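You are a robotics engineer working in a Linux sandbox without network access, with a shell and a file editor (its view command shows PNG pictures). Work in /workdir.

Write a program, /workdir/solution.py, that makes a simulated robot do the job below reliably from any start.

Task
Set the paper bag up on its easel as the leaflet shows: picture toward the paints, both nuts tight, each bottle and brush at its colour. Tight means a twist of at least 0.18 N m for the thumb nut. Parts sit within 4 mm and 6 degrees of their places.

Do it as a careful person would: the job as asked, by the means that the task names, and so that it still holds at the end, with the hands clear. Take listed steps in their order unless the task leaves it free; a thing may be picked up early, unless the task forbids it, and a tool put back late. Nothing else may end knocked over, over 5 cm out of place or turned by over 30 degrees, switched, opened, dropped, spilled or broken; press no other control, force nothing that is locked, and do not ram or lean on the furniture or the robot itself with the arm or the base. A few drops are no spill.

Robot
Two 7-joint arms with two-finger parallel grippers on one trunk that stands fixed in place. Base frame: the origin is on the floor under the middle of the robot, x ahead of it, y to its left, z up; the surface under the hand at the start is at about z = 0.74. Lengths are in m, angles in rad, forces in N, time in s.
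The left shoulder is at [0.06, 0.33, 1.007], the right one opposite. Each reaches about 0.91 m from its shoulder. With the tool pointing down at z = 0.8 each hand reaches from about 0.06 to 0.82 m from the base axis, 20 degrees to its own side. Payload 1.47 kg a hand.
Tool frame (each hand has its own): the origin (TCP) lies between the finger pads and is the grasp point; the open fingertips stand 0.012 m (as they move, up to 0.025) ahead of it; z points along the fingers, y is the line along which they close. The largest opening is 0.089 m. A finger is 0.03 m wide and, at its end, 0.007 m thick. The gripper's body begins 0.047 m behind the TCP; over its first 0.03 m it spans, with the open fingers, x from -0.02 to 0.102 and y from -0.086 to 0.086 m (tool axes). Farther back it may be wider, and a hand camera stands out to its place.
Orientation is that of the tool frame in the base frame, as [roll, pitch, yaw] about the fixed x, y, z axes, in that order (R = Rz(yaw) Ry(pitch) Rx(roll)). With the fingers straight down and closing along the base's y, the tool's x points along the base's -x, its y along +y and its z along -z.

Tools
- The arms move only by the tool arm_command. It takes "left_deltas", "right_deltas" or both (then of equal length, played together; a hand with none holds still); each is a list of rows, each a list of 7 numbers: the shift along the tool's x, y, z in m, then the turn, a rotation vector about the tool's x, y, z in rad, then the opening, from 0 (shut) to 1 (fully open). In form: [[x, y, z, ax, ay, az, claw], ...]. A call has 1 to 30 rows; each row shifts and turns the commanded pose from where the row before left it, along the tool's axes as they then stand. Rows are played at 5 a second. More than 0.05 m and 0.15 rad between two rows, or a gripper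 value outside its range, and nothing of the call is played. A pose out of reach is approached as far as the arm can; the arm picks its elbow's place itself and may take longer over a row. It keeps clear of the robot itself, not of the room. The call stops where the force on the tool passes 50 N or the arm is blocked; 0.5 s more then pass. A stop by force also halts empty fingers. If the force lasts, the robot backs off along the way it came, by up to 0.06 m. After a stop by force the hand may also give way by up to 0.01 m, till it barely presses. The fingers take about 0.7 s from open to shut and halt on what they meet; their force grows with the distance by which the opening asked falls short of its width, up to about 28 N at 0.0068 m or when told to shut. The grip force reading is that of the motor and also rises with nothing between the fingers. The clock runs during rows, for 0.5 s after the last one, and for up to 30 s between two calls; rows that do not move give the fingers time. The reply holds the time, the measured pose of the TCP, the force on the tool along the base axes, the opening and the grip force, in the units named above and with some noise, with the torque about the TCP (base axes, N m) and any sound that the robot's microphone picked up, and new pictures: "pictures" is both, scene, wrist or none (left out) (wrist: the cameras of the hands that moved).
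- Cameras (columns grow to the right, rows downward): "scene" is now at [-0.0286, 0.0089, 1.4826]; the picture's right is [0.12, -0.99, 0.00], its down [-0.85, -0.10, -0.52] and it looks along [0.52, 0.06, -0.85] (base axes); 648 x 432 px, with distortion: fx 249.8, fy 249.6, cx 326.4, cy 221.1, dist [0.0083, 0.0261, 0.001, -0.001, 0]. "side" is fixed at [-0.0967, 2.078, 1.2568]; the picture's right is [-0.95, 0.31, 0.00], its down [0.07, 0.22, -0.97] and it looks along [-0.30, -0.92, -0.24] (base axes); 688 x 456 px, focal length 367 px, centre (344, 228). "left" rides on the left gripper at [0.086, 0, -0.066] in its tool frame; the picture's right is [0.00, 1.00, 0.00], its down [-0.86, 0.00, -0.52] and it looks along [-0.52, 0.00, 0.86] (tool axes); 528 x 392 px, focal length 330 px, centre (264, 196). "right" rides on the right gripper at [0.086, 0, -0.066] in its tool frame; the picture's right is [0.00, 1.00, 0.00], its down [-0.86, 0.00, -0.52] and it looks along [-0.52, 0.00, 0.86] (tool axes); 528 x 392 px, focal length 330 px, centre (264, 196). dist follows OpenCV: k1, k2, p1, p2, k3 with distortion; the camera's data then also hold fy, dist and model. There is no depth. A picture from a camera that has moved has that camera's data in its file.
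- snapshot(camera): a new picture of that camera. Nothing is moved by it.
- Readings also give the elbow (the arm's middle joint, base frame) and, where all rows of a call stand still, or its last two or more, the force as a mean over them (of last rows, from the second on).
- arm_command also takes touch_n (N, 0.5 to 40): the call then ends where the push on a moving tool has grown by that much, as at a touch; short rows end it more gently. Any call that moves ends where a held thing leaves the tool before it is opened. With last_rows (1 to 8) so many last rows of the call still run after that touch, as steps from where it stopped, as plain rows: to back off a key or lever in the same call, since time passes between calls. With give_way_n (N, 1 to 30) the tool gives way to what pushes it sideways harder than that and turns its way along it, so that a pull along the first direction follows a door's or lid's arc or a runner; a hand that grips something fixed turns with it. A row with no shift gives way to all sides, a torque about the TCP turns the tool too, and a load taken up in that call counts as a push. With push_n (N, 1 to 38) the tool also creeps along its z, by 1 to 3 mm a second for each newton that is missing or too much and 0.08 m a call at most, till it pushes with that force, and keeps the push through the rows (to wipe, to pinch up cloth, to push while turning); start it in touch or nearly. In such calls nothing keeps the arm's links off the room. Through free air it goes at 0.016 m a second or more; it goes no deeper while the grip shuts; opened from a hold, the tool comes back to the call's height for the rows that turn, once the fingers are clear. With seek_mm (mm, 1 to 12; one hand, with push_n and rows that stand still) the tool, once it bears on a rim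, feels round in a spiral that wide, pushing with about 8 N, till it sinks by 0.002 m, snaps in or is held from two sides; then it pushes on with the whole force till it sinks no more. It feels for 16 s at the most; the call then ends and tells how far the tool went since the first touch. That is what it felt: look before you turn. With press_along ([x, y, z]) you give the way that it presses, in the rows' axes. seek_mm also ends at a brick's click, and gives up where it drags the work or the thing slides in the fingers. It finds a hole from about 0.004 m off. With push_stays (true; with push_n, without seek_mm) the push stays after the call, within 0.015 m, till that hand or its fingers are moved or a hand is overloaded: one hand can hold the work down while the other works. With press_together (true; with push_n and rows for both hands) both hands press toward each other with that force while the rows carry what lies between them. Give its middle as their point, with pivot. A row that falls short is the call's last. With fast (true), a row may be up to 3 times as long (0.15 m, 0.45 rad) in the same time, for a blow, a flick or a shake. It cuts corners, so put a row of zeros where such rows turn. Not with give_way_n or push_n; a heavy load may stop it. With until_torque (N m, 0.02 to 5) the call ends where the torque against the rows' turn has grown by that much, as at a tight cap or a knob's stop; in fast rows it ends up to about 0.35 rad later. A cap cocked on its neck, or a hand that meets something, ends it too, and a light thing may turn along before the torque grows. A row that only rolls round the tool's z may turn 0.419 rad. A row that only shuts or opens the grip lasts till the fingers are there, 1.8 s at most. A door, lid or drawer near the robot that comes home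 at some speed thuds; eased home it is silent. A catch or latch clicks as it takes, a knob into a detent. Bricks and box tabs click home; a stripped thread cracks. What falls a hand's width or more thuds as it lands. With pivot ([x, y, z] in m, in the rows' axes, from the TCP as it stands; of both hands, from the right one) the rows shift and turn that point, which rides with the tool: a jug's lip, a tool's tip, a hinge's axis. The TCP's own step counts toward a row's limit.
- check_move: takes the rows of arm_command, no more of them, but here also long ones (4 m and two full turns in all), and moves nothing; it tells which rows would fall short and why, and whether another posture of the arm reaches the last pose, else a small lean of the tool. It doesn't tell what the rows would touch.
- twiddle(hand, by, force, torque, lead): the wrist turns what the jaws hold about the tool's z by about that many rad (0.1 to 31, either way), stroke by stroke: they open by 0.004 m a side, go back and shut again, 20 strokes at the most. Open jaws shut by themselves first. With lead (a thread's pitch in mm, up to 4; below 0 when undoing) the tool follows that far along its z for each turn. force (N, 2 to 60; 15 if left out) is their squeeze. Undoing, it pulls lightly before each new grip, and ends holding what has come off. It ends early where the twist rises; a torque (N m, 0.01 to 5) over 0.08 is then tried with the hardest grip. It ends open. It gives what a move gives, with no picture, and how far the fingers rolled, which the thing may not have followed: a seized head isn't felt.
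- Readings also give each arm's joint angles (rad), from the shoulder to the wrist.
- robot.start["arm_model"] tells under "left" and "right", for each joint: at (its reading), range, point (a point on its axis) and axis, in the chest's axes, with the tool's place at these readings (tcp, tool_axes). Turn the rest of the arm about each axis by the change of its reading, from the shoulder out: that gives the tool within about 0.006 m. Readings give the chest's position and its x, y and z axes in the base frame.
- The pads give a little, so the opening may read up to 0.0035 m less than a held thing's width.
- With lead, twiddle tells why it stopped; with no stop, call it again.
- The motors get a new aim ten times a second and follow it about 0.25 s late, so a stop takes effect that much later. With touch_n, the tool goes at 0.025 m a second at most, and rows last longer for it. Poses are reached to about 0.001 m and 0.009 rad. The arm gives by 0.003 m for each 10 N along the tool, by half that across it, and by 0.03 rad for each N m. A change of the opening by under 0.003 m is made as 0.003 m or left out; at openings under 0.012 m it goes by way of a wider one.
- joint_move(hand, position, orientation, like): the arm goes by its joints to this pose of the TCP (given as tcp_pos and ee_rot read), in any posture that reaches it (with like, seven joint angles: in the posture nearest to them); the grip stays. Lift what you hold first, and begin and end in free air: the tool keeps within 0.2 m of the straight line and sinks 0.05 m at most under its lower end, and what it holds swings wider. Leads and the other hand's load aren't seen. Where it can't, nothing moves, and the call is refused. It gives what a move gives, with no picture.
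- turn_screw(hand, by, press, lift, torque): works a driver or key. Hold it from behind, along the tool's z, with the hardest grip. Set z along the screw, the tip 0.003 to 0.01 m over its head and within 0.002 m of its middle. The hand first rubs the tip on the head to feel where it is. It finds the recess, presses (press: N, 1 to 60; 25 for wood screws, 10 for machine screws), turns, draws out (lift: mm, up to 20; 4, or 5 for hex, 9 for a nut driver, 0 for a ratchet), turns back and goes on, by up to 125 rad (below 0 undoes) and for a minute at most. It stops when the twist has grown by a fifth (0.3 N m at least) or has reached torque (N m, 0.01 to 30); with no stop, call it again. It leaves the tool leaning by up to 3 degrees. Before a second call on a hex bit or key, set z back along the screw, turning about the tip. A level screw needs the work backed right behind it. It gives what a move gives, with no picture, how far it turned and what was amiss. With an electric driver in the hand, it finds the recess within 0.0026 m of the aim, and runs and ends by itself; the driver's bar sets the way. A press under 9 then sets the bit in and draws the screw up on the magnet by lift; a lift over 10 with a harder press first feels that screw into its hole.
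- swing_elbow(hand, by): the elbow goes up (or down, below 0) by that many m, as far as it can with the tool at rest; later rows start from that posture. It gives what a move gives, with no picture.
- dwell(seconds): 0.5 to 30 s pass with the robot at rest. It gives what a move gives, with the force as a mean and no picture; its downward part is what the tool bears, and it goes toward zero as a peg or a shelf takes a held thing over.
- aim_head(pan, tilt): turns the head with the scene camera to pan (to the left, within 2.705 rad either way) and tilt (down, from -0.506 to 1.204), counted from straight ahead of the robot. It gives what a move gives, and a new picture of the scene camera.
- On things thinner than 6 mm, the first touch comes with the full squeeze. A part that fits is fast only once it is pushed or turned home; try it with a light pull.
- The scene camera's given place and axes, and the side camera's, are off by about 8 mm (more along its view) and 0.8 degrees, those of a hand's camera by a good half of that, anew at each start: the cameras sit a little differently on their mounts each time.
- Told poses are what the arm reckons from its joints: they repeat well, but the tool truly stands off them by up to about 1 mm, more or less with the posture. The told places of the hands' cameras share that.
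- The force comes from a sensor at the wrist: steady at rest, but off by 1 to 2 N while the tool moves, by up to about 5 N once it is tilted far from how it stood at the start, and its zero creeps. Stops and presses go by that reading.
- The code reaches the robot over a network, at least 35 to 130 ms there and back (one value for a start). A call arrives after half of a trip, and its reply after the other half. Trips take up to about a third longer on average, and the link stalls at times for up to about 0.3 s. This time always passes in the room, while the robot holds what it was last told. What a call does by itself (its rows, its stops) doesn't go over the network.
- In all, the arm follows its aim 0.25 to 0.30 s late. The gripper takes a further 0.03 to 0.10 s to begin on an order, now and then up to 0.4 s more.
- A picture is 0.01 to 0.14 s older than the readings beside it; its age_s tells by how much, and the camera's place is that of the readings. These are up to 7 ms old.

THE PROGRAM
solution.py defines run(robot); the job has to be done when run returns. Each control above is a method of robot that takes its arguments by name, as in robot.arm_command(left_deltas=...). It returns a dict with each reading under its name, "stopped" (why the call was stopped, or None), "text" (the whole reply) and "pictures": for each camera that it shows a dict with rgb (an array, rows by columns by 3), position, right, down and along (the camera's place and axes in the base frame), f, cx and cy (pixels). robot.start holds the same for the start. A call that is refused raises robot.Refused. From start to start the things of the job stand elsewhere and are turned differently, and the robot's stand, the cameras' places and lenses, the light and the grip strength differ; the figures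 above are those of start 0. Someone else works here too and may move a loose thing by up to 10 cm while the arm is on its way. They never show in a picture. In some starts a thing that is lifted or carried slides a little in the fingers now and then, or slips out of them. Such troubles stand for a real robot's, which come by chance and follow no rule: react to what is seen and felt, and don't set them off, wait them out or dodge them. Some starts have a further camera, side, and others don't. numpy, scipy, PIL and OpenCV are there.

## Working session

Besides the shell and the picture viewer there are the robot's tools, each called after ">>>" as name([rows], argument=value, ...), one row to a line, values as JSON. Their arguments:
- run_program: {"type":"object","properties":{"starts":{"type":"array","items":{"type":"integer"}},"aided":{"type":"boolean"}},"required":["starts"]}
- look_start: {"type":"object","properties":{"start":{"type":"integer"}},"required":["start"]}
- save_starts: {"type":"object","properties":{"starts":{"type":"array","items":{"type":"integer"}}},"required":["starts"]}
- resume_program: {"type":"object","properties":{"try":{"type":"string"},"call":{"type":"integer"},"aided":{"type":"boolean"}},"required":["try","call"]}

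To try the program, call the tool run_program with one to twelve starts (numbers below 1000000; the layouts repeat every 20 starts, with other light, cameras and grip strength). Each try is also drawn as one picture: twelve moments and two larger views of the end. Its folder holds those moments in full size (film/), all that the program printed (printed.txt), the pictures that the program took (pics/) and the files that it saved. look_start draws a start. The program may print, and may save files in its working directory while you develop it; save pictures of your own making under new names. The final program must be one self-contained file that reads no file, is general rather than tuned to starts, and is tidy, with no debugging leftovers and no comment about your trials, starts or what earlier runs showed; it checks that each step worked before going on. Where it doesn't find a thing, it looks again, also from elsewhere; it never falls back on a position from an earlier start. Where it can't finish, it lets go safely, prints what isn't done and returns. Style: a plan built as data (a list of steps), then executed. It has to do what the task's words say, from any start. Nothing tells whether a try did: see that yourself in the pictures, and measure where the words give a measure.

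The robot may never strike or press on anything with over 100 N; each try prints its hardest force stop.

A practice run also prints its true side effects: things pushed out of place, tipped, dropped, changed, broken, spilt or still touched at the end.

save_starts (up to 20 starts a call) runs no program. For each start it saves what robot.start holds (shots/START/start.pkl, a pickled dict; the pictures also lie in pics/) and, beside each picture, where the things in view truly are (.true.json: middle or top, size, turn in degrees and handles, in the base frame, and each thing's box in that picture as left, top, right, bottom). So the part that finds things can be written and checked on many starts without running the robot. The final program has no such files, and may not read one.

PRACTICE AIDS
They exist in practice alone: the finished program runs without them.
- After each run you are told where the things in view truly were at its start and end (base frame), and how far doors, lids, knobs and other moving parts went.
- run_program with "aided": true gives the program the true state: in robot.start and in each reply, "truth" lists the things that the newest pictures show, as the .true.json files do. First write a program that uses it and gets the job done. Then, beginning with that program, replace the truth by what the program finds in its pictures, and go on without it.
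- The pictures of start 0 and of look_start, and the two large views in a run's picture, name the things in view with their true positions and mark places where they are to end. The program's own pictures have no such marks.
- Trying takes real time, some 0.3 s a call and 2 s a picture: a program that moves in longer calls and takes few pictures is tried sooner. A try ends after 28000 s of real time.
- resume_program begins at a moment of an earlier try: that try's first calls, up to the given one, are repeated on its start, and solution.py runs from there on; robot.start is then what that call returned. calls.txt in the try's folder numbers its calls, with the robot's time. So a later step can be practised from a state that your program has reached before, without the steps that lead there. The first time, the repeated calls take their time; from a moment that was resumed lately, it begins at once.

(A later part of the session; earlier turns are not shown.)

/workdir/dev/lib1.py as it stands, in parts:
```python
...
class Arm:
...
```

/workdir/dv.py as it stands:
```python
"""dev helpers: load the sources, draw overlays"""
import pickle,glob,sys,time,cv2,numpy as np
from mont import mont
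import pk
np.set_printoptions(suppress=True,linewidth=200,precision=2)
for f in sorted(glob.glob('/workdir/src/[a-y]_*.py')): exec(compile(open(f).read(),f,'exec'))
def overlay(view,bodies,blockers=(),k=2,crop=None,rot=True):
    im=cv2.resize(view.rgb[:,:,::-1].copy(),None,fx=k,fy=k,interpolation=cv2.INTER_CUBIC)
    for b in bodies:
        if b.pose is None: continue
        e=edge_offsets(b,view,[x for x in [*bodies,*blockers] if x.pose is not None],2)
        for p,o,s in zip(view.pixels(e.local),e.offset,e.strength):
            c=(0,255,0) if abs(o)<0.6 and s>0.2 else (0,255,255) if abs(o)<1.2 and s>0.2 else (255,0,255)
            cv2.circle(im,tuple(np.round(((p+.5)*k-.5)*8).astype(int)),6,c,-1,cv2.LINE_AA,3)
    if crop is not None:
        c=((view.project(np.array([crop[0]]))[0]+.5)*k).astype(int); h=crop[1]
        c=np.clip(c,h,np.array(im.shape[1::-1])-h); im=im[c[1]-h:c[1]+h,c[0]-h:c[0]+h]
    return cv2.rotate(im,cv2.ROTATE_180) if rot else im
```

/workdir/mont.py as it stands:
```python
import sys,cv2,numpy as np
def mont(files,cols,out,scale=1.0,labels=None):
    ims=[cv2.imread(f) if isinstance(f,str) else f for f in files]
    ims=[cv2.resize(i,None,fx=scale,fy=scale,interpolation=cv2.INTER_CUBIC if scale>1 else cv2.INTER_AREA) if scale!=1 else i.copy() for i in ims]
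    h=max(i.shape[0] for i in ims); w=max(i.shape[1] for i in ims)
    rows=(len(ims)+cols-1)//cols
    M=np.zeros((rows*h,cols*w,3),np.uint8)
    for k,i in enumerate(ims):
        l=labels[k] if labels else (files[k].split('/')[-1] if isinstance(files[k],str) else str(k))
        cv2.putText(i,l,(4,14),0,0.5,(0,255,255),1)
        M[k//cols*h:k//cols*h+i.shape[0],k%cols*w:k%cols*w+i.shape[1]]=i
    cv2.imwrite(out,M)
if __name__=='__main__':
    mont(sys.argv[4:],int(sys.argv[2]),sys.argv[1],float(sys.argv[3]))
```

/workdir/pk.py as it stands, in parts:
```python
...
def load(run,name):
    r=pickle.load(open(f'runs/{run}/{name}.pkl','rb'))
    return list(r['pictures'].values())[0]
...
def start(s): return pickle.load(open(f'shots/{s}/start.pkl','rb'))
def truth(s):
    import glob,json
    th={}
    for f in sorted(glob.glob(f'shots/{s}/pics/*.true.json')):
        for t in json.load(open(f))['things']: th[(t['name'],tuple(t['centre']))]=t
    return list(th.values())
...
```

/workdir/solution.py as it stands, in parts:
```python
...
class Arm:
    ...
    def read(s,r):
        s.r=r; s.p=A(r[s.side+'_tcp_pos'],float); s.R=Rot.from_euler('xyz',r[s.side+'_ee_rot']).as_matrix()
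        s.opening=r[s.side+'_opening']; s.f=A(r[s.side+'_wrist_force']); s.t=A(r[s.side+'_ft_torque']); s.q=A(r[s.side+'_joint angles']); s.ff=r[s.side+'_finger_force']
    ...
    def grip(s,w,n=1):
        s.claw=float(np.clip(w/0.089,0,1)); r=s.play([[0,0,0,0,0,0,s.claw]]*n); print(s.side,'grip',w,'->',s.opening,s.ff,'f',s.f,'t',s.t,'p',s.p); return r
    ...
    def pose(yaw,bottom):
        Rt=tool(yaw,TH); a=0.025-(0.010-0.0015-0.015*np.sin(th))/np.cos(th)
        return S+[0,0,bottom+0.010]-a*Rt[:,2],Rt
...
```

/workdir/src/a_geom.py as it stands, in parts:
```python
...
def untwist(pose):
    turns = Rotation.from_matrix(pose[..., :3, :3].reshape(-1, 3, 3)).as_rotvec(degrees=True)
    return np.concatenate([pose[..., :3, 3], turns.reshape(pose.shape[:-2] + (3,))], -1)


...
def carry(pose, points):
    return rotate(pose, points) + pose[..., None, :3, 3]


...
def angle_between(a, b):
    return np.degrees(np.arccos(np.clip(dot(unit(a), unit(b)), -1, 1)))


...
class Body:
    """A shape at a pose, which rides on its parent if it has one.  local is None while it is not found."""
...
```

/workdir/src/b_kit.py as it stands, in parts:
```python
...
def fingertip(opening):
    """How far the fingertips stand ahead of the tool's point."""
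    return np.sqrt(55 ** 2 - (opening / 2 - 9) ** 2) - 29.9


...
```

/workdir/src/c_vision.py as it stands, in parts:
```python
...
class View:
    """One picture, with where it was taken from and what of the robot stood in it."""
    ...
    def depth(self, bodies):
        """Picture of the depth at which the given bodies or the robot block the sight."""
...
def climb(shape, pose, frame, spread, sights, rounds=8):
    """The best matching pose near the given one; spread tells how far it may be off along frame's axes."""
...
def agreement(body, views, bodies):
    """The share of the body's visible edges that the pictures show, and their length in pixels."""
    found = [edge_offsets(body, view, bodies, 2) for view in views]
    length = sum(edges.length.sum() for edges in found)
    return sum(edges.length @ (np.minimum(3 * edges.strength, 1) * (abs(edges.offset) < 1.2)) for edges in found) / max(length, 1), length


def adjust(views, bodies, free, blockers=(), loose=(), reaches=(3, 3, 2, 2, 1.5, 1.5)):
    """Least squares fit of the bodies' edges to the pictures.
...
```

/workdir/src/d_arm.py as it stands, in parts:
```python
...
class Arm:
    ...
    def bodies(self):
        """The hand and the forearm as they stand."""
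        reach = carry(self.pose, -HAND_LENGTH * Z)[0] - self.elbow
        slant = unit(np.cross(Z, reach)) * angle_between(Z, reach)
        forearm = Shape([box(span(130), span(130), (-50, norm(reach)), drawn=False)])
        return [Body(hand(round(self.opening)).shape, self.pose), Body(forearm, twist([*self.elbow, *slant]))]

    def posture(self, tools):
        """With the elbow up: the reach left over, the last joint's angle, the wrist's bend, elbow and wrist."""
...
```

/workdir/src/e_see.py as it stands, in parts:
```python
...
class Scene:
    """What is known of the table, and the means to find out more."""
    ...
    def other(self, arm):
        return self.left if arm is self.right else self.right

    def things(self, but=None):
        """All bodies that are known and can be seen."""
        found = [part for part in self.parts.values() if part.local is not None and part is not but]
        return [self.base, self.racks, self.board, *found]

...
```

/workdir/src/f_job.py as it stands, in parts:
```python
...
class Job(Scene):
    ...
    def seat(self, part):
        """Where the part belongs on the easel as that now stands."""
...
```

```bash
cd /workdir; cat > src/z_debug.py <<'E'


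# ---- development add-on
import pickle as _pickle, time as _time, traceback as _tb, os as _os
np.set_printoptions(suppress=True, linewidth=200, precision=2)
_L = SimpleNamespace(n=0, events=[], t=0.0, calls=0, truth=None, job=None, depth=0)
def _say(*a): print(f'[{_L.t:6.1f} #{_L.calls}]', '  ' * _L.depth, *a, flush=True)
class _Robot:
    def __init__(s, r): s.r, s.start, s.Refused = r, r.start, r.Refused
    def __getattr__(s, name):
        def call(**k):
            _L.calls += 1
            rep = getattr(s.r, name)(**k)
            _L.t = float(rep.get('time', _L.t) or _L.t); _L.last = rep
            if rep.get('truth'): _L.truth = rep['truth']
            _L.events.append(('call', _L.calls, name, k, {a: b for a, b in rep.items() if a != 'pictures'}))
            if name == 'check_move' and 'fall short' in rep['text']: _say('check_move:', rep['text'][:300].replace('\n', ' '))
            if name == 'swing_elbow': _say('swing_elbow')
            if rep.get('stopped'):
                side = 'left' if 'left_deltas' in k else 'right'
                _say('   stop:', rep['stopped'][:90], np.array(rep[side + '_wrist_force']), np.array(rep[side + '_ft_torque']))
            for line in rep['text'].split('\n'):
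                if 'sound' in line.lower() or 'heard' in line.lower() or 'microphone' in line.lower(): _say('   SOUND', line[:200])
            return rep
        return call
def _name(job, x):
    if x is None: return None
    for k in ('left', 'right', 'base', 'board'):
        if getattr(job, k) is x: return k
    return x.name
def _state(job):
    return dict(parts={k: (p.local, _name(job, p.parent), p.seated, p.tight) for k, p in job.parts.items()}, base=job.base.local, board=job.board.local,
                arms={a.side: dict(pose=a.pose, opening=a.opening, elbow=a.elbow, mount=a.mount.local, held=_name(job, a.held), parked=a.parked, roll=a.roll, aim=a.aim, jaws=a.jaws, lag=a.lag) for a in job.arms},
                surveyed=len(job.keep_out) == len(KEEP_OUT))
def _arg(job, a):
    if isinstance(a, View): return ('view', a.n, a.local)
    if isinstance(a, (Part, Arm)): return ('thing', _name(job, a))
    if isinstance(a, list): return ('list', [_arg(job, b) for b in a])
    if isinstance(a, SimpleNamespace): return ('other', None)
    return ('plain', a)
def _true(part):
    words = {'upright': 'upright', 'bag': 'gift bag', 'bar': 'slotted', 'nut': 'thumb nut', 'red bottle': 'red craft', 'green bottle': 'pine craft', 'black brush': 'black mop', 'blue brush': 'blue mop'}
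    key = [w for k, w in words.items() if k in part.name][0] if part.name != 'bar' else 'slotted'
    c = [t for t in _L.truth or [] if key in t['name']]
    if not c or part.local is None: return ''
    t = min(c, key=lambda t: norm(np.array(t['centre']) * 1000 - part.middle))
    return f"err {(part.middle - np.array(t['centre']) * 1000).round(1)} true tilt {t.get('tilt')} yaw {t.get('yaw')}"
def _where(job, part):
    if part.local is None: return 'not found'
    return f'{untwist(inv(job.base.pose) @ part.pose).round(1)} {_true(part)}'
def _desc(arm, T):
    at = arm.posture(T); return f"{arm.side} tilt {angle_between(T[:3, 2], -Z):.0f} cam {T[:3, 0].round(1)} slack {at.slack:.0f} roll {at.roll:.0f} bend {at.bend:.0f}"
def _wrap(name, before=None, after=None, log=False):
    f = getattr(Job, name)
    def g(job, *a, **k):
        if log: _L.events.append(('vision', _L.calls, name, [_arg(job, x) for x in a], _state(job)))
        if before: _say(name, before(job, *a))
        t = _time.process_time(); _L.depth += 1
        try: r = f(job, *a, **k)
        except Trouble as e: _say('!!', name, e); raise
        finally: _L.depth -= 1
        if after: _say(name, '->', after(job, r, *a), f'cpu {_time.process_time() - t:.1f}')
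        return r
    g.__name__ = name; setattr(Job, name, g)
_photo = Scene.photo
def photo(job, arm=None):
    v = _photo(job, arm); _L.n += 1; v.n = _L.n
    pic = dict(list(_L.last['pictures'].values())[0]); pic['rgb'] = cv2.imencode('.png', pic['rgb'])[1]
    _L.events.append(('photo', _L.calls, v.n, arm and arm.side, pic, _state(job), _L.truth))
    return v
Scene.photo = photo
_wrap('find_easel', after=lambda j, r: untwist(j.base.pose))
_wrap('survey', after=lambda j, r, side: f"base {untwist(j.base.pose)} mount {untwist(getattr(j, side).mount.local)}")
_wrap('take_stock', after=lambda j, r: untwist(inv(j.base.pose) @ j.board.pose))
_wrap('search', after=lambda j, r, p, v: f'{p.name} {[x.n for x in v] if len(v) < 5 else ""} {_where(j, p)}', log=True)
_wrap('find', before=lambda j, p, *a: p.name)
_wrap('resight', after=lambda j, r, p, v: f'{r} {p.name} [{v.n}] {_where(j, p)}', log=True)
_wrap('gauge', after=lambda j, r, p, v, *a: f'{r[1]} {p.name} {[x.n for x in v]} {_where(j, p)} sd {np.sqrt(np.diag(r[0]))} nudge {untwist(v[0].local)[:3]}', log=True)
_wrap('pick', before=lambda j, p, arm, grip, back: f'{p.name} {_desc(arm, p.pose @ grip.tool)} at {carry(grip.tool, [0, 0, fingertip(grip.width)])[0].round()}',
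      after=lambda j, r, p, arm, *a: f'opening {arm.opening:.1f}')
_wrap('lower_into', before=lambda j, arm, place: f'{arm.held.name} {_desc(arm, place.pose() @ inv(arm.held.local))} final {place.final} at {untwist(inv(j.base.pose) @ place.pose())}')
_wrap('measure_held', after=lambda j, r, arm, place, s: f'unsure {r:.2f} off {untwist(inv(place.pose()) @ arm.held.pose)} hold {untwist(arm.held.local)}')
_wrap('steer', after=lambda j, r, arm, pose, pace: f'{r} to {untwist(inv(j.seat(arm.held)) @ pose)[:3]} at {untwist(inv(j.seat(arm.held)) @ arm.held.pose)[:3]} F {arm.force}')
_wrap('watch', after=lambda j, r, arm, place: _desc(j.other(arm), j.other(arm).pose))
_wrap('confirm', after=lambda j, r, arm, p, pose: f'{r} {p.name}')
_wrap('choose_stroke', after=lambda j, r, p: f'{_desc(r[0], r[1])} sweep {r[2]}')
_wrap('install', before=lambda j, n: n)
_wrap('tighten', before=lambda j, n: n)
_wrap('inspect', before=lambda j: '')
_wrap('finish', before=lambda j: '')
for _s in PLAN: _s.action = getattr(Job, _s.action.__name__)
_run = run
def run(robot):
    try: _run(_Robot(robot))
    except Exception: _tb.print_exc(); print(_tb.format_exc())
    finally:
        _pickle.dump(dict(start={k: v for k, v in robot.start.items() if k != 'pictures'}, events=_L.events), open('log.pkl', 'wb'))
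        _say('end; cpu', round(_time.process_time()))
E
cat > build.sh <<'E'
#!/bin/bash
# build.sh final | dev [extra python line]
cd /workdir; cat src/[a-y]_*.py > solution.py
if [ "$1" != final ]; then cat src/z_debug.py >> solution.py; echo "$2" >> solution.py; fi
python -c "exec(open('solution.py').read())" && wc -l solution.py
E
chmod +x build.sh; ./build.sh dev "PLAN[:] = PLAN[:4]; ATTEMPTS = 1; Job.find = lambda s, p, near=None: None"; cat runs/009_start12/printed.txt | head -20; python - <<'E'
import pk
for t in pk.truth(0): print(t)
E
```

```text
1632 solution.py
l go [0.3225 0.1405 1.0626] err [-1.1 -0.9 -1. ] [0. 0. 0.] f [-0.8 -0.3 -0.1] t [ 0.03 -0.08  0.07] o 0.0448 q [ 1.22 -1.26 -0.29  2.9  -1.02  0.95 -2.07]
l go [0.3225 0.2205 1.1126] err [-1.9 -0.9 -0.2] [-0.04  0.02 -0.05] f [-1.  -0.5 -0.1] t [ 0.05 -0.11  0.1 ] o 0.0448 q [ 1.17 -1.56 -0.3   2.83 -0.89  1.19 -2.39]
right grip 0.04 -> 0.0403 0.1 f [-0.1  0.   0.3] t [ 0.01 -0.02  0.  ] p [ 0.5121 -0.027   0.9922]
r go [ 0.5121 -0.0271  0.9963] err [-0.1  0.   0.4] [0. 0. 0.] f [-0.3 -0.4  0.1] t [ 0.07 -0.05  0.  ] o 0.0403 q [ 0.72  0.23 -0.14  1.67  0.03  1.24 -2.06]
r go [ 0.5098 -0.0321  0.9957] err [-0.6  0.   0.3] [-0.17  0.08 -0.2 ] f [0.2 0.  0.4] t [0.02 0.02 0.01] o 0.0403 q [-0.72  1.1   1.83  1.91 -1.13  1.38 -2.82]
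right grip 0 -> 0.027 27.6 f [ 0.  -0.1  0.5] t [0.03 0.01 0.  ] p [ 0.5093 -0.0322  0.996 ]
stroke 0 125.2 90 90 grip [ 0.  -0.1  0.5] [0.03 0.01 0.  ] end [0.9 0.7 2.5] [ 0.19 -0.21  0.04] 0.0258 None
[('thumb nut', [0.513, -0.028, 0.973], -12.0, 0), ('thumb nut', [0.3, -0.305, 0.756], 106.0, 0)] [('easel base', [0.478, 0.046, 0.764], -90.0, 0)]
right grip 0 -> 0.0258 27.6 f [0.2 0.2 0.9] t [-0.03  0.03  0.01] p [ 0.5086 -0.0324  0.9955]
stroke 1 131.1 90 180 grip [0.2 0.2 0.9] [-0.03  0.03  0.01] end [0.2 0.7 0.1] [ 0.21 -0.07  0.01] 0.0258 None
right grip 0 -> 0.0258 27.9 f [ 0.4 -0.2  0.7] t [0.03 0.04 0.03] p [ 0.5084 -0.0335  0.9957]
stroke 2 137.2 90 271 grip [ 0.4 -0.2  0.7] [0.03 0.04 0.03] end [0.3 0.9 0. ] [ 0.24 -0.06  0.03] 0.0258 None
right grip 0 -> 0.0258 28.4 f [0.  0.1 1.2] t [-0.02  0.01  0.  ] p [ 0.5081 -0.0339  0.9963]
stroke 3 143.2 90 361 grip [0.  0.1 1.2] [-0.02  0.01  0.  ] end [0.3 1.3 2.9] [ 0.19 -0.14  0.04] 0.0258 None
right grip 0 -> 0.0258 28.1 f [ 0.  -0.1  0.6] t [0.01 0.03 0.02] p [ 0.5071 -0.0345  0.9955]
stroke 4 149.2 90 451 grip [ 0.  -0.1  0.6] [0.01 0.03 0.02] end [ 0.   1.3 -0.1] [ 0.25 -0.06  0.05] 0.0258 None
right grip 0 -> 0.0258 28.0 f [ 0.  -0.1  0.5] t [0.   0.02 0.01] p [ 0.5071 -0.0355  0.996 ]
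stroke 5 155.3 90 541 grip [ 0.  -0.1  0.5] [0.   0.02 0.01] end [0.5 0.8 0.9] [ 0.18 -0.04  0.05] 0.0258 None
right grip 0 -> 0.0258 27.5 f [ 0.1 -0.1  0.5] t [0.02 0.02 0.01] p [ 0.506  -0.0356  0.9959]
stroke 6 161.9 90 630 grip [ 0.1 -0.1  0.5] [0.02 0.02 0.01] end [0.1 0.8 0.1] [ 0.19 -0.01  0.03] 0.0258 None
{'name': 'grooved upright', 'centre': [0.393, 0.371, 0.859], 'size': [0.024, 0.024, 0.212], 'yaw': -90.0, 'tilt': 0, 'foot_top_z': [0.753, 0.965], 'box': [95, 209, 110, 256]}
{'name': 'grooved upright', 'centre': [0.393, 0.281, 0.859], 'size': [0.024, 0.024, 0.212], 'yaw': -90.0, 'tilt': 0, 'foot_top_z': [0.753, 0.965], 'box': [102, 205, 116, 250]}
{'name': 'half painted gift bag', 'centre': [0.5, 0.326, 0.86], 'size': [0.133, 0.005, 0.214], 'yaw': -90.0, 'tilt': 1, 'foot_top_z': [0.753, 0.967], 'box': [67, 209, 87, 259]}
{'name': 'slotted bar', 'centre': [0.303, 0.326, 0.754], 'size': [0.196, 0.028, 0.01], 'yaw': -90.0, 'tilt': 0, 'foot_top_z': [0.749, 0.759], 'box': [124, 246, 141, 262]}
{'name': 'barn red craft bottle', 'centre': [0.373, -0.326, 0.799], 'size': [0.032, 0.032, 0.1], 'yaw': -84.0, 'tilt': 0, 'foot_top_z': [0.749, 0.849], 'box': [139, 206, 147, 224]}
{'name': 'pine craft bottle', 'centre': [0.381, -0.129, 0.799], 'size': [0.032, 0.032, 0.1], 'yaw': -117.0, 'tilt': 0, 'foot_top_z': [0.749, 0.849], 'box': [130, 213, 139, 231]}
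{'name': 'black mop brush', 'centre': [0.498, -0.269, 0.828], 'size': [0.012, 0.012, 0.15], 'yaw': -90.0, 'tilt': 0, 'foot_top_z': [0.753, 0.903], 'box': [113, 201, 118, 223]}
{'name': 'blue mop brush', 'centre': [0.498, -0.189, 0.828], 'size': [0.012, 0.012, 0.15], 'yaw': -90.0, 'tilt': 0, 'foot_top_z': [0.753, 0.903], 'box': [109, 203, 115, 227]}
{'name': 'thumb nut', 'centre': [0.318, -0.212, 0.756], 'size': [0.028, 0.028, 0.014], 'yaw': -132.0, 'tilt': 0, 'foot_top_z': [0.749, 0.763]}
{'name': 'thumb nut', 'centre': [0.229, -0.265, 0.753], 'size': [0.028, 0.028, 0.014], 'yaw': 98.0, 'tilt': 90, 'foot_top_z': [0.735, 0.771]}
{'name': 'easel base', 'centre': [0.428, 0.046, 0.764], 'size': [0.27, 0.14, 0.03], 'yaw': -90.0, 'tilt': 0, 'foot_top_z': [0.749, 0.779], 'box': [92, 227, 139, 249]}
{'name': 'easel work board', 'centre': [0.408, 0.046, 0.755], 'size': [0.82, 0.33, 0.031], 'yaw': -90.0, 'tilt': 0, 'foot_top_z': [0.74, 0.771], 'box': [47, 220, 169, 272]}
```

>>> run_program(starts=[0,1,3,4,5,7,8,10,13,16,17,18], aided=true)

```text
start 0: the program ran to its end; ended at 18 s after 15 calls; force stops 0; side effects: none; picture: runs/010_start0/film.png
truly, at the start (base frame, m): grooved upright middle [0.393, 0.371, 0.859], turned -90.0 degrees; grooved upright middle [0.393, 0.281, 0.859], turned -90.0 degrees; half painted gift bag middle [0.5, 0.326, 0.86], turned -90.0 degrees; slotted bar middle [0.303, 0.326, 0.754], turned -90.0 degrees; barn red craft bottle middle [0.373, -0.326, 0.799], turned -84.0 degrees; pine craft bottle middle [0.381, -0.129, 0.799], turned -117.0 degrees; black mop brush middle [0.498, -0.269, 0.828], turned -90.0 degrees; blue mop brush middle [0.498, -0.189, 0.828], turned -90.0 degrees; thumb nut middle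 [0.318, -0.212, 0.756], turned -132.0 degrees; thumb nut middle [0.229, -0.265, 0.753], turned 98.0 degrees; easel base middle [0.428, 0.046, 0.764], turned -90.0 degrees; easel work board middle [0.408, 0.046, 0.755], turned -90.0 degrees
truly, at the end (base frame, m): grooved upright middle [0.393, 0.371, 0.859], turned -90.0 degrees; grooved upright middle [0.393, 0.281, 0.859], turned -90.0 degrees; half painted gift bag middle [0.5, 0.326, 0.86], turned -90.0 degrees; slotted bar middle [0.303, 0.326, 0.754], turned -90.0 degrees; barn red craft bottle middle [0.373, -0.326, 0.799], turned -84.0 degrees; pine craft bottle middle [0.381, -0.129, 0.799], turned -117.0 degrees; black mop brush middle [0.498, -0.269, 0.828], turned -90.0 degrees; blue mop brush middle [0.498, -0.189, 0.828], turned -90.0 degrees; thumb nut middle [0.318, -0.212, 0.756], turned -132.0 degrees; thumb nut middle [0.229, -0.265, 0.753], turned 98.0 degrees; easel base middle [0.428, 0.046, 0.764], turned -90.0 degrees; easel work board middle [0.408, 0.046, 0.755], turned -90.0 degrees; bag easel leaflet middle [0.743, -0.13, 0.873], turned -75.0 degrees
[   0.0 #1]  find_easel -> [431.5  55.5 749.    0.    0.    0. ] cpu 0.8
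[  17.8 #15]    !! survey the left camera does not make out the base
Trying to survey the left side: the left camera does not make out the base
Not done: survey the left side, survey the right side, find the parts.
[  17.8 #15]  end; cpu 4

start 1: the program ran to its end; ended at 18 s after 15 calls; force stops 0; side effects: none; picture: runs/010_start1/film.png
truly, at the start (base frame, m): grooved upright middle [0.543, 0.221, 0.859], turned -90.0 degrees; grooved upright middle [0.543, 0.131, 0.859], turned -90.0 degrees; half painted gift bag middle [0.65, 0.176, 0.86], turned -90.0 degrees; slotted bar middle [0.429, 0.198, 0.754], turned -79.0 degrees; barn red craft bottle middle [0.566, -0.45, 0.799], turned -127.0 degrees; pine craft bottle middle [0.587, -0.285, 0.799], turned 143.0 degrees; black mop brush middle [0.648, -0.419, 0.828], turned -90.0 degrees; blue mop brush middle [0.648, -0.339, 0.828], turned -90.0 degrees; thumb nut middle [0.52, -0.282, 0.756], turned -106.0 degrees; thumb nut middle [0.455, -0.44, 0.756], turned 165.0 degrees; easel work board middle [0.558, -0.104, 0.755], turned -90.0 degrees; easel base middle [0.578, -0.104, 0.764], turned -90.0 degrees
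truly, at the end (base frame, m): grooved upright middle [0.543, 0.221, 0.859], turned -90.0 degrees; grooved upright middle [0.543, 0.131, 0.859], turned -90.0 degrees; half painted gift bag middle [0.65, 0.176, 0.86], turned -90.0 degrees; slotted bar middle [0.429, 0.198, 0.754], turned -79.0 degrees; barn red craft bottle middle [0.566, -0.45, 0.799], turned -127.0 degrees; pine craft bottle middle [0.587, -0.285, 0.799], turned 143.0 degrees; black mop brush middle [0.648, -0.419, 0.828], turned -90.0 degrees; blue mop brush middle [0.648, -0.339, 0.828], turned -90.0 degrees; thumb nut middle [0.52, -0.282, 0.756], turned -106.0 degrees; thumb nut middle [0.455, -0.44, 0.756], turned 165.0 degrees; easel base middle [0.578, -0.104, 0.764], turned -90.0 degrees; easel work board middle [0.558, -0.104, 0.755], turned -90.0 degrees; bag easel leaflet middle [0.857, -0.325, 0.873], turned -87.0 degrees
[   0.0 #1]  find_easel -> [ 587.5 -109.5  749.     0.     0.     0. ] cpu 0.8
[  18.1 #15]    !! survey the left camera does not make out the base
Trying to survey the left side: the left camera does not make out the base
Not done: survey the left side, survey the right side, find the parts.
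[  18.1 #15]  end; cpu 4

start 3: the program ran to its end; ended at 27 s after 16 calls; force stops 0; side effects: none; picture: runs/010_start3/film.png
truly, at the start (base frame, m): grooved upright middle [0.493, 0.371, 0.859], turned -90.0 degrees; grooved upright middle [0.493, 0.281, 0.859], turned -90.0 degrees; half painted gift bag middle [0.6, 0.326, 0.86], turned -90.0 degrees; slotted bar middle [0.648, 0.346, 0.754], turned 91.0 degrees; barn red craft bottle middle [0.457, -0.239, 0.799], turned -141.0 degrees; pine craft bottle middle [0.462, -0.176, 0.799], turned -66.0 degrees; black mop brush middle [0.598, -0.269, 0.828], turned -90.0 degrees; blue mop brush middle [0.598, -0.189, 0.828], turned -90.0 degrees; thumb nut middle [0.336, -0.216, 0.752], turned -159.0 degrees; thumb nut middle [0.378, -0.322, 0.756], turned -4.0 degrees; painted t-shirt middle [0.677, 0.623, 0.772], its own corners (two of the hem, then the upper outer ends) [[0.672, 0.702, 0.741], [0.681, 0.63, 0.741], [0.579, 0.574, 0.741], [0.754, 0.678, 0.741]], the middle of its top edge [0.655, 0.539, 0.745], 20% lying open; easel base middle [0.528, 0.046, 0.764], turned -90.0 degrees; easel work board middle [0.508, 0.046, 0.755], turned -90.0 degrees
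truly, at the end (base frame, m): grooved upright middle [0.493, 0.371, 0.859], turned -90.0 degrees; grooved upright middle [0.493, 0.281, 0.859], turned -90.0 degrees; half painted gift bag middle [0.6, 0.326, 0.86], turned -90.0 degrees; slotted bar middle [0.648, 0.346, 0.754], turned 91.0 degrees; barn red craft bottle middle [0.457, -0.239, 0.799], turned -141.0 degrees; pine craft bottle middle [0.462, -0.176, 0.799], turned -66.0 degrees; black mop brush middle [0.598, -0.269, 0.828], turned -90.0 degrees; blue mop brush middle [0.598, -0.189, 0.828], turned -90.0 degrees; thumb nut middle [0.336, -0.216, 0.752], turned -159.0 degrees; thumb nut middle [0.378, -0.322, 0.756], turned -4.0 degrees; easel base middle [0.528, 0.046, 0.764], turned -90.0 degrees; easel work board middle [0.508, 0.046, 0.755], turned -90.0 degrees; bag easel leaflet middle [0.819, -0.102, 0.873], turned -80.0 degrees
[   0.0 #1]  find_easel -> [512.5  46.5 749.    0.    0.    0. ] cpu 0.8
[  27.2 #16]    !! survey the left camera does not make out the base
Trying to survey the left side: the left camera does not make out the base
Not done: survey the left side, survey the right side, find the parts.
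[  27.2 #16]  end; cpu 4

start 4: the program ran to its end; ended at 18 s after 15 calls; force stops 0; side effects: none; picture: runs/010_start4/film.png
truly, at the start (base frame, m): grooved upright middle [0.493, 0.221, 0.859], turned -90.0 degrees; grooved upright middle [0.493, 0.131, 0.859], turned -90.0 degrees; half painted gift bag middle [0.6, 0.176, 0.86], turned -90.0 degrees; slotted bar middle [0.385, 0.255, 0.754], turned -84.0 degrees; barn red craft bottle middle [0.549, -0.367, 0.799], turned -108.0 degrees; pine craft bottle middle [0.55, -0.311, 0.799], turned -31.0 degrees; black mop brush middle [0.598, -0.419, 0.828], turned -90.0 degrees; blue mop brush middle [0.598, -0.339, 0.828], turned -90.0 degrees; thumb nut middle [0.435, -0.31, 0.756], turned -77.0 degrees; thumb nut middle [0.352, -0.414, 0.756], turned 99.0 degrees; easel work board middle [0.508, -0.104, 0.755], turned -90.0 degrees; easel base middle [0.528, -0.104, 0.764], turned -90.0 degrees
truly, at the end (base frame, m): grooved upright middle [0.493, 0.221, 0.859], turned -90.0 degrees; grooved upright middle [0.493, 0.131, 0.859], turned -90.0 degrees; half painted gift bag middle [0.6, 0.176, 0.86], turned -90.0 degrees; slotted bar middle [0.385, 0.255, 0.754], turned -84.0 degrees; barn red craft bottle middle [0.549, -0.367, 0.799], turned -108.0 degrees; pine craft bottle middle [0.55, -0.311, 0.799], turned -31.0 degrees; black mop brush middle [0.598, -0.419, 0.828], turned -90.0 degrees; blue mop brush middle [0.598, -0.339, 0.828], turned -90.0 degrees; thumb nut middle [0.435, -0.31, 0.756], turned -77.0 degrees; thumb nut middle [0.352, -0.414, 0.756], turned 99.0 degrees; easel base middle [0.528, -0.104, 0.764], turned -90.0 degrees; easel work board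 middle [0.508, -0.104, 0.755], turned -90.0 degrees; bag easel leaflet middle [0.843, -0.193, 0.873], turned -72.0 degrees
[   0.0 #1]  find_easel -> [542.5 -97.5 749.    0.    0.    0. ] cpu 0.8
[  18.3 #15]    !! survey the left camera does not make out the base
Trying to survey the left side: the left camera does not make out the base
Not done: survey the left side, survey the right side, find the parts.
[  18.3 #15]  end; cpu 4

start 5: the program ran to its end; ended at 26 s after 16 calls; force stops 0; side effects: none; picture: runs/010_start5/film.png
truly, at the start (base frame, m): grooved upright middle [0.543, 0.371, 0.859], turned -90.0 degrees; grooved upright middle [0.543, 0.281, 0.859], turned -90.0 degrees; half painted gift bag middle [0.65, 0.326, 0.86], turned -90.0 degrees; slotted bar middle [0.438, 0.136, 0.754], turned 112.0 degrees; barn red craft bottle middle [0.567, -0.213, 0.799], turned -13.0 degrees; pine craft bottle middle [0.465, -0.103, 0.799], turned -120.0 degrees; black mop brush middle [0.648, -0.269, 0.828], turned -90.0 degrees; blue mop brush middle [0.648, -0.189, 0.828], turned -90.0 degrees; thumb nut middle [0.415, -0.158, 0.756], turned -117.0 degrees; thumb nut middle [0.443, -0.301, 0.756], turned -38.0 degrees
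truly, at the end (base frame, m): grooved upright middle [0.543, 0.371, 0.859], turned -90.0 degrees; grooved upright middle [0.543, 0.281, 0.859], turned -90.0 degrees; half painted gift bag middle [0.65, 0.326, 0.86], turned -90.0 degrees; slotted bar middle [0.438, 0.136, 0.754], turned 112.0 degrees; barn red craft bottle middle [0.567, -0.213, 0.799], turned -13.0 degrees; pine craft bottle middle [0.465, -0.103, 0.799], turned -120.0 degrees; black mop brush middle [0.648, -0.269, 0.828], turned -90.0 degrees; blue mop brush middle [0.648, -0.189, 0.828], turned -90.0 degrees; thumb nut middle [0.415, -0.158, 0.756], turned -117.0 degrees; thumb nut middle [0.443, -0.301, 0.756], turned -38.0 degrees; easel base middle [0.578, 0.046, 0.764], turned -90.0 degrees; easel work board middle [0.558, 0.046, 0.755], turned -90.0 degrees; bag easel leaflet middle [0.858, -0.163, 0.873], turned -95.0 degrees
[   0.0 #1]  find_easel -> [596.5  64.5 749.    0.    0.    0. ] cpu 0.8
[  25.8 #16]    !! survey the left camera does not make out the base
Trying to survey the left side: the left camera does not make out the base
Not done: survey the left side, survey the right side, find the parts.
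[  25.8 #16]  end; cpu 4

start 7: the program ran to its end; ended at 20 s after 15 calls; force stops 0; side effects: none; picture: runs/010_start7/film.png
truly, at the start (base frame, m): grooved upright middle [0.643, 0.271, 0.859], turned -90.0 degrees; grooved upright middle [0.643, 0.181, 0.859], turned -90.0 degrees; half painted gift bag middle [0.75, 0.226, 0.86], turned -90.0 degrees; slotted bar middle [0.586, 0.245, 0.754], turned 95.0 degrees; barn red craft bottle middle [0.69, -0.374, 0.799], turned 104.0 degrees; pine craft bottle middle [0.683, -0.244, 0.799], turned 110.0 degrees; black mop brush middle [0.748, -0.369, 0.828], turned -90.0 degrees; blue mop brush middle [0.748, -0.289, 0.828], turned -90.0 degrees; thumb nut middle [0.56, -0.248, 0.756], turned 152.0 degrees; thumb nut middle [0.573, -0.373, 0.756], turned 127.0 degrees; easel base middle [0.678, -0.054, 0.764], turned -90.0 degrees; easel work board middle [0.658, -0.054, 0.755], turned -90.0 degrees
truly, at the end (base frame, m): grooved upright middle [0.643, 0.271, 0.859], turned -90.0 degrees; grooved upright middle [0.643, 0.181, 0.859], turned -90.0 degrees; half painted gift bag middle [0.75, 0.226, 0.86], turned -90.0 degrees; slotted bar middle [0.586, 0.245, 0.754], turned 95.0 degrees; barn red craft bottle middle [0.69, -0.374, 0.799], turned 104.0 degrees; pine craft bottle middle [0.683, -0.244, 0.799], turned 110.0 degrees; black mop brush middle [0.748, -0.369, 0.828], turned -90.0 degrees; blue mop brush middle [0.748, -0.289, 0.828], turned -90.0 degrees; thumb nut middle [0.56, -0.248, 0.756], turned 152.0 degrees; thumb nut middle [0.573, -0.373, 0.756], turned 127.0 degrees; easel base middle [0.678, -0.054, 0.764], turned -90.0 degrees; easel work board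 middle [0.658, -0.054, 0.755], turned -90.0 degrees; bag easel leaflet middle [0.988, -0.239, 0.873], turned -101.0 degrees
[   0.0 #1]  find_easel -> [665.5 -49.5 749.    0.    0.    0. ] cpu 0.8
[  19.7 #15]    !! survey the left camera does not make out the base
Trying to survey the left side: the left camera does not make out the base
Not done: survey the left side, survey the right side, find the parts.
[  19.7 #15]  end; cpu 4

start 8: the program ran to its end; ended at 20 s after 15 calls; force stops 0; side effects: none; picture: runs/010_start8/film.png
truly, at the start (base frame, m): grooved upright middle [0.593, 0.271, 0.859], turned -90.0 degrees; grooved upright middle [0.593, 0.181, 0.859], turned -90.0 degrees; half painted gift bag middle [0.7, 0.226, 0.86], turned -90.0 degrees; slotted bar middle [0.478, 0.03, 0.754], turned -88.0 degrees; barn red craft bottle middle [0.531, -0.375, 0.799], turned -116.0 degrees; pine craft bottle middle [0.6, -0.248, 0.799], turned 108.0 degrees; black mop brush middle [0.698, -0.369, 0.828], turned -90.0 degrees; blue mop brush middle [0.698, -0.289, 0.828], turned -90.0 degrees; thumb nut middle [0.436, -0.288, 0.752], turned 86.0 degrees; thumb nut middle [0.472, -0.441, 0.756], turned 141.0 degrees; easel base middle [0.628, -0.054, 0.764], turned -90.0 degrees; easel work board middle [0.608, -0.054, 0.755], turned -90.0 degrees
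truly, at the end (base frame, m): grooved upright middle [0.593, 0.271, 0.859], turned -90.0 degrees; grooved upright middle [0.593, 0.181, 0.859], turned -90.0 degrees; half painted gift bag middle [0.7, 0.226, 0.86], turned -90.0 degrees; slotted bar middle [0.478, 0.03, 0.754], turned -88.0 degrees; barn red craft bottle middle [0.531, -0.375, 0.799], turned -116.0 degrees; pine craft bottle middle [0.6, -0.248, 0.799], turned 108.0 degrees; black mop brush middle [0.698, -0.369, 0.828], turned -90.0 degrees; blue mop brush middle [0.698, -0.289, 0.828], turned -90.0 degrees; thumb nut middle [0.436, -0.288, 0.752], turned 86.0 degrees; thumb nut middle [0.472, -0.441, 0.756], turned 141.0 degrees; easel base middle [0.628, -0.054, 0.764], turned -90.0 degrees; easel work board middle [0.608, -0.054, 0.755], turned -90.0 degrees; bag easel leaflet middle [0.95, -0.186, 0.873], turned -93.0 degrees
[   0.0 #1]  find_easel -> [647.5 -67.5 749.    0.    0.    0. ] cpu 0.8
[  19.3 #15]    !! survey the left camera does not make out the base
Trying to survey the left side: the left camera does not make out the base
Not done: survey the left side, survey the right side, find the parts.
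[  19.3 #15]  end; cpu 4

start 10: the program ran to its end; ended at 19 s after 15 calls; force stops 0; side effects: none; picture: runs/010_start10/film.png
truly, at the start (base frame, m): grooved upright middle [0.493, 0.371, 0.859], turned -90.0 degrees; grooved upright middle [0.493, 0.281, 0.859], turned -90.0 degrees; half painted gift bag middle [0.6, 0.326, 0.86], turned -90.0 degrees; slotted bar middle [0.391, 0.299, 0.754], turned -115.0 degrees; barn red craft bottle middle [0.428, -0.318, 0.799], turned 40.0 degrees; pine craft bottle middle [0.489, -0.155, 0.799], turned -170.0 degrees; black mop brush middle [0.598, -0.269, 0.828], turned -90.0 degrees; blue mop brush middle [0.598, -0.189, 0.828], turned -90.0 degrees; thumb nut middle [0.334, -0.274, 0.753], turned -65.0 degrees; thumb nut middle [0.351, -0.329, 0.756], turned -16.0 degrees; easel work board middle [0.508, 0.046, 0.755], turned -90.0 degrees; easel base middle [0.528, 0.046, 0.764], turned -90.0 degrees
truly, at the end (base frame, m): grooved upright middle [0.493, 0.371, 0.859], turned -90.0 degrees; grooved upright middle [0.493, 0.281, 0.859], turned -90.0 degrees; half painted gift bag middle [0.6, 0.326, 0.86], turned -90.0 degrees; slotted bar middle [0.391, 0.299, 0.754], turned -115.0 degrees; barn red craft bottle middle [0.428, -0.318, 0.799], turned 40.0 degrees; pine craft bottle middle [0.489, -0.155, 0.799], turned -170.0 degrees; black mop brush middle [0.598, -0.269, 0.828], turned -90.0 degrees; blue mop brush middle [0.598, -0.189, 0.828], turned -90.0 degrees; thumb nut middle [0.334, -0.274, 0.753], turned -65.0 degrees; thumb nut middle [0.351, -0.329, 0.756], turned -16.0 degrees; easel base middle [0.528, 0.046, 0.764], turned -90.0 degrees; easel work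 board middle [0.508, 0.046, 0.755], turned -90.0 degrees; bag easel leaflet middle [0.864, -0.051, 0.873], turned -104.0 degrees
[   0.0 #1]  find_easel -> [545.5  37.5 749.    0.    0.    0. ] cpu 0.8
[  19.0 #15]    !! survey the left camera does not make out the base
Trying to survey the left side: the left camera does not make out the base
Not done: survey the left side, survey the right side, find the parts.
[  19.0 #15]  end; cpu 4

start 13: the program ran to its end; ended at 17 s after 15 calls; force stops 0; side effects: none; picture: runs/010_start13/film.png
truly, at the start (base frame, m): grooved upright middle [0.593, 0.321, 0.859], turned -90.0 degrees; grooved upright middle [0.593, 0.231, 0.859], turned -90.0 degrees; half painted gift bag middle [0.7, 0.276, 0.86], turned -90.0 degrees; slotted bar middle [0.503, 0.276, 0.754], turned -90.0 degrees; barn red craft bottle middle [0.609, -0.28, 0.799], turned 17.0 degrees; pine craft bottle middle [0.568, -0.185, 0.799], turned 12.0 degrees; black mop brush middle [0.698, -0.319, 0.828], turned -90.0 degrees; blue mop brush middle [0.698, -0.239, 0.828], turned -90.0 degrees; thumb nut middle [0.452, -0.184, 0.756], turned 147.0 degrees; thumb nut middle [0.494, -0.353, 0.756], turned 98.0 degrees; easel work board middle [0.608, -0.004, 0.755], turned -90.0 degrees; easel base middle [0.628, -0.004, 0.764], turned -90.0 degrees
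truly, at the end (base frame, m): grooved upright middle [0.593, 0.321, 0.859], turned -90.0 degrees; grooved upright middle [0.593, 0.231, 0.859], turned -90.0 degrees; half painted gift bag middle [0.7, 0.276, 0.86], turned -90.0 degrees; slotted bar middle [0.503, 0.276, 0.754], turned -90.0 degrees; barn red craft bottle middle [0.609, -0.28, 0.799], turned 17.0 degrees; pine craft bottle middle [0.568, -0.185, 0.799], turned 12.0 degrees; black mop brush middle [0.698, -0.319, 0.828], turned -90.0 degrees; blue mop brush middle [0.698, -0.239, 0.828], turned -90.0 degrees; thumb nut middle [0.452, -0.184, 0.756], turned 147.0 degrees; thumb nut middle [0.494, -0.353, 0.756], turned 98.0 degrees; easel base middle [0.628, -0.004, 0.764], turned -90.0 degrees; easel work board middle [0.608, -0.004, 0.755], turned -90.0 degrees; bag easel leaflet middle [0.965, -0.084, 0.873], turned -84.0 degrees; sheep work board middle [0.798, -0.004, 0.605], turned -90.0 degrees
[   0.0 #1]  find_easel -> [623.5  -1.5 749.    0.    0.    0. ] cpu 0.8
[  17.3 #15]    !! survey the left camera does not make out the base
Trying to survey the left side: the left camera does not make out the base
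Not done: survey the left side, survey the right side, find the parts.
[  17.3 #15]  end; cpu 4

start 16: the program ran to its end; ended at 19 s after 15 calls; force stops 0; side effects: none; picture: runs/010_start16/film.png
truly, at the start (base frame, m): grooved upright middle [0.493, 0.321, 0.859], turned -90.0 degrees; grooved upright middle [0.493, 0.231, 0.859], turned -90.0 degrees; half painted gift bag middle [0.6, 0.276, 0.86], turned -90.0 degrees; slotted bar middle [0.403, 0.276, 0.754], turned -90.0 degrees; barn red craft bottle middle [0.484, -0.267, 0.799], turned 159.0 degrees; pine craft bottle middle [0.475, -0.197, 0.799], turned 61.0 degrees; black mop brush middle [0.598, -0.319, 0.828], turned -90.0 degrees; blue mop brush middle [0.598, -0.239, 0.828], turned -90.0 degrees; thumb nut middle [0.421, -0.203, 0.756], turned -143.0 degrees; thumb nut middle [0.336, -0.361, 0.752], turned -105.0 degrees; easel work board middle [0.508, -0.004, 0.755], turned -90.0 degrees; easel base middle [0.528, -0.004, 0.764], turned -90.0 degrees; bag easel leaflet middle [0.787, -0.151, 0.873], turned -90.0 degrees
truly, at the end (base frame, m): grooved upright middle [0.493, 0.321, 0.859], turned -90.0 degrees; grooved upright middle [0.493, 0.231, 0.859], turned -90.0 degrees; half painted gift bag middle [0.6, 0.276, 0.86], turned -90.0 degrees; slotted bar middle [0.403, 0.276, 0.754], turned -90.0 degrees; barn red craft bottle middle [0.484, -0.267, 0.799], turned 159.0 degrees; pine craft bottle middle [0.475, -0.197, 0.799], turned 61.0 degrees; black mop brush middle [0.598, -0.319, 0.828], turned -90.0 degrees; blue mop brush middle [0.598, -0.239, 0.828], turned -90.0 degrees; thumb nut middle [0.421, -0.203, 0.756], turned -143.0 degrees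; thumb nut middle [0.336, -0.361, 0.752], turned -105.0 degrees; easel base middle [0.528, -0.004, 0.764], turned -90.0 degrees; easel work board middle [0.508, -0.004, 0.755], turned -90.0 degrees; bag easel leaflet middle [0.787, -0.151, 0.873], turned -90.0 degrees
[   0.0 #1]  find_easel -> [533.5  -1.5 749.    0.    0.    0. ] cpu 0.8
[  18.4 #15]    !! survey the left camera does not make out the base
Trying to survey the left side: the left camera does not make out the base
Not done: survey the left side, survey the right side, find the parts.
[  18.4 #15]  end; cpu 4

start 17: the program ran to its end; ended at 19 s after 15 calls; force stops 0; side effects: none; picture: runs/010_start17/film.png
truly, at the start (base frame, m): grooved upright middle [0.443, 0.371, 0.859], turned -90.0 degrees; grooved upright middle [0.443, 0.281, 0.859], turned -90.0 degrees; half painted gift bag middle [0.55, 0.326, 0.86], turned -90.0 degrees; slotted bar middle [0.341, 0.312, 0.754], turned -48.0 degrees; barn red craft bottle middle [0.397, -0.284, 0.799], turned 116.0 degrees; pine craft bottle middle [0.428, -0.196, 0.799], turned -22.0 degrees; black mop brush middle [0.548, -0.269, 0.828], turned -90.0 degrees; blue mop brush middle [0.548, -0.189, 0.828], turned -90.0 degrees; thumb nut middle [0.298, -0.095, 0.756], turned 13.0 degrees; thumb nut middle [0.282, -0.232, 0.753], turned 91.0 degrees; easel base middle [0.478, 0.046, 0.764], turned -90.0 degrees; easel work board middle [0.458, 0.046, 0.755], turned -90.0 degrees
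truly, at the end (base frame, m): grooved upright middle [0.443, 0.371, 0.859], turned -90.0 degrees; grooved upright middle [0.443, 0.281, 0.859], turned -90.0 degrees; half painted gift bag middle [0.55, 0.326, 0.86], turned -90.0 degrees; slotted bar middle [0.341, 0.312, 0.754], turned -48.0 degrees; barn red craft bottle middle [0.397, -0.284, 0.799], turned 116.0 degrees; pine craft bottle middle [0.428, -0.196, 0.799], turned -22.0 degrees; black mop brush middle [0.548, -0.269, 0.828], turned -90.0 degrees; blue mop brush middle [0.548, -0.189, 0.828], turned -90.0 degrees; thumb nut middle [0.298, -0.095, 0.756], turned 13.0 degrees; thumb nut middle [0.282, -0.232, 0.753], turned 91.0 degrees; easel base middle [0.478, 0.046, 0.764], turned -90.0 degrees; easel work board middle [0.458, 0.046, 0.755], turned -90.0 degrees; bag easel leaflet middle [0.81, -0.068, 0.873], turned -84.0 degrees
[   0.0 #1]  find_easel -> [485.5  64.5 749.    0.    0.    0. ] cpu 0.8
[  18.4 #15]    !! survey the left camera does not make out the base
Trying to survey the left side: the left camera does not make out the base
Not done: survey the left side, survey the right side, find the parts.
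[  18.4 #15]  end; cpu 4

start 18: the program ran to its end; ended at 4 s after 3 calls; force stops 0; side effects: none; picture: runs/010_start18/film.png
truly, at the start (base frame, m): grooved upright middle [0.543, 0.421, 0.859], turned -90.0 degrees; grooved upright middle [0.543, 0.331, 0.859], turned -90.0 degrees; half painted gift bag middle [0.65, 0.376, 0.86], turned -90.0 degrees; slotted bar middle [0.453, 0.376, 0.754], turned -90.0 degrees; barn red craft bottle middle [0.604, -0.378, 0.756], turned 0.0 degrees; pine craft bottle middle [0.515, -0.138, 0.799], turned 25.0 degrees; black mop brush middle [0.648, -0.219, 0.828], turned -90.0 degrees; blue mop brush middle [0.648, -0.139, 0.828], turned -90.0 degrees; thumb nut middle [0.4, -0.198, 0.756], turned 72.0 degrees; thumb nut middle [0.488, -0.284, 0.756], turned 6.0 degrees; easel base middle [0.578, 0.096, 0.764], turned -90.0 degrees; easel work board middle [0.558, 0.096, 0.755], turned -90.0 degrees
truly, at the end (base frame, m): grooved upright middle [0.543, 0.421, 0.859], turned -90.0 degrees; grooved upright middle [0.543, 0.331, 0.859], turned -90.0 degrees; half painted gift bag middle [0.65, 0.376, 0.86], turned -90.0 degrees; slotted bar middle [0.453, 0.376, 0.754], turned -90.0 degrees; barn red craft bottle middle [0.604, -0.378, 0.756], turned 0.0 degrees; pine craft bottle middle [0.515, -0.138, 0.799], turned 25.0 degrees; black mop brush middle [0.648, -0.219, 0.828], turned -90.0 degrees; blue mop brush middle [0.648, -0.139, 0.828], turned -90.0 degrees; thumb nut middle [0.4, -0.198, 0.756], turned 72.0 degrees; thumb nut middle [0.488, -0.284, 0.756], turned 6.0 degrees; easel base middle [0.578, 0.096, 0.764], turned -90.0 degrees; easel work board middle [0.558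, 0.096, 0.755], turned -90.0 degrees
[   0.0 #1]  find_easel -> [560.5  85.5 749.    0.    0.    0. ] cpu 0.8
[   4.0 #3]       stop: stopped in row 5 (right hand): the arm was blocked; the commanded pose is now the measured [-0.2 -0.3  0.2] [ 0.05 -0.04  0.  ]
[   4.0 #3]    !! survey stopped in row 5 (right hand): the arm was blocked; the commanded pose is now the measured one
Trying to survey the left side: stopped in row 5 (right hand): the arm was blocked; the commanded pose is now the measured one
Not done: survey the left side, survey the right side, find the parts.
[   4.0 #3]  end; cpu 2
```

```bash
cd /workdir; cat > lg.py <<'E'
"""offline access to a run's log"""
from dv import *
class Log:
    def __init__(s,run):
        d=pickle.load(open(glob.glob(f'/workdir/runs/{run}/**/log.pkl',recursive=True)[0],'rb')); s.start=d['start']; s.ev=d['events']
        s.photos={e[2]:e for e in s.ev if e[0]=='photo'}; s.vis=[e for e in s.ev if e[0]=='vision']; s.calls={e[1]:e for e in s.ev if e[0]=='call'}
        s.Refused=Exception; s.job=Job(s); s.cache={}
    def thing(s,n): return None if n is None else s.job.parts.get(n) or getattr(s.job,n)
    def restore(s,st):
        j=s.job; j.base.local=st['base']; j.board.local=st['board']
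        for k,(loc,par,se,ti) in st['parts'].items(): p=j.parts[k]; p.local,p.parent,p.seated,p.tight=loc,s.thing(par),se,ti
        for k,a in st['arms'].items():
            arm=getattr(j,k); arm.pose,arm.opening,arm.elbow,arm.parked,arm.roll,arm.aim,arm.jaws,arm.lag=[a[x] for x in('pose','opening','elbow','parked','roll','aim','jaws','lag')]; arm.mount.local=a['mount']; arm.held=s.thing(a['held'])
        j.keep_out=[Body(sh,EYE,j.board) for sh in ([] if st['surveyed'] else [UNSURVEYED])+KEEP_OUT]
        return j
    def view(s,n):
        if n not in s.cache:
            _,_,_,side,pic,st,truth=s.photos[n]; pic=dict(pic); pic['rgb']=cv2.imdecode(pic['rgb'],1); blinds=[]
            for k,a in st['arms'].items():
                arm=Arm(s,k); arm.pose,arm.opening,arm.elbow=a['pose'],a['opening'],a['elbow']; blinds+=arm.bodies()[:1 if k==side else 2]
            s.cache[n]=View(pic,getattr(s.job,side).mount if side else s.job.head_mount,blinds); s.cache[n].n=n; s.cache[n].truth=truth; s.cache[n].side=side
        return s.cache[n]
    def arg(s,a):
        if a[0]=='view': v=s.view(a[1]); v.local=a[2]; return v
        if a[0]=='thing': return s.thing(a[1])
        if a[0]=='list': return [s.arg(b) for b in a[1]]
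        return a[1]
    def at(s,e):
        s.restore(e[4]); return [s.arg(a) for a in e[3]]
    def show(s,n):
        s.restore(s.photos[n][5]); return overlay(s.view(n),s.job.things() if s.job.base.local is not None else [])
E
cat > t5.py <<'E'
from lg import *
L=Log('010_start4'); j=L.restore(L.photos[5][5]); views=[L.view(k) for k in (2,3,4,5)]
print(untwist(j.base.pose))
ims=[]
for view in views:
    seen,sc=climb(BASE, j.base.pose, j.base.pose, (6, 6, 5, 0.5, 0.5, 0.8), [(view, view.depth([]))], 12)
    view.local = inv(view.camera) @ j.base.pose @ inv(seen) @ view.camera
    print(untwist(seen),sc,untwist(view.local),agreement(j.base,[view],[j.base])); ims.append(overlay(view,[j.base],k=1.5))
adjust(views,[j.base],{j.base:(j.base.pose,(10,10,5,.05,.05,2))},loose={j.left.mount:MOUNT_PLAY,**dict.fromkeys(views,VIEW_PLAY)})
print(untwist(j.base.pose),untwist(j.left.mount.local),[untwist(v.local) for v in views],agreement(j.base,views,[j.base]))
mont(ims,2,'v/a.png',1)
E
python t5.py; cat runs/010_start18/calls.txt | cut -c1-1500
```

```text
[ 530.5 -103.5  749.     0.     0.     0. ]
[ 530.5 -103.5  749.     0.     0.     0. ] 0.0 [ 0. -0.  0. -0.  0. -0.] (np.float64(0.0), np.float64(0.0))
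[ 530.5 -103.5  749.     0.     0.     0. ] 0.0 [ 0. -0.  0.  0. -0.  0.] (np.float64(0.0), np.float64(0.0))
[ 530.5 -103.5  749.     0.     0.     0. ] 0.0 [ 0.  0.  0.  0.  0. -0.] (np.float64(0.0), np.float64(0.0))
[ 530.5 -103.5  749.     0.     0.     0. ] 0.0 [ 0. -0.  0.  0.  0.  0.] (np.float64(0.0), np.float64(0.0))
[ 530.5 -103.5  749.     0.     0.     0. ] [0. 0. 0. 0. 0. 0.] [array([ 0.,  0.,  0., -0.,  0., -0.]), array([ 0.,  0.,  0.,  0., -0.,  0.]), array([0., 0., 0., 0., 0., 0.]), array([0., 0., 0., 0., 0., 0.])] (np.float64(0.0), np.float64(0.0))
1 0.7 s snapshot
2 1.6 s check_move
3 4.0 s arm_command
```

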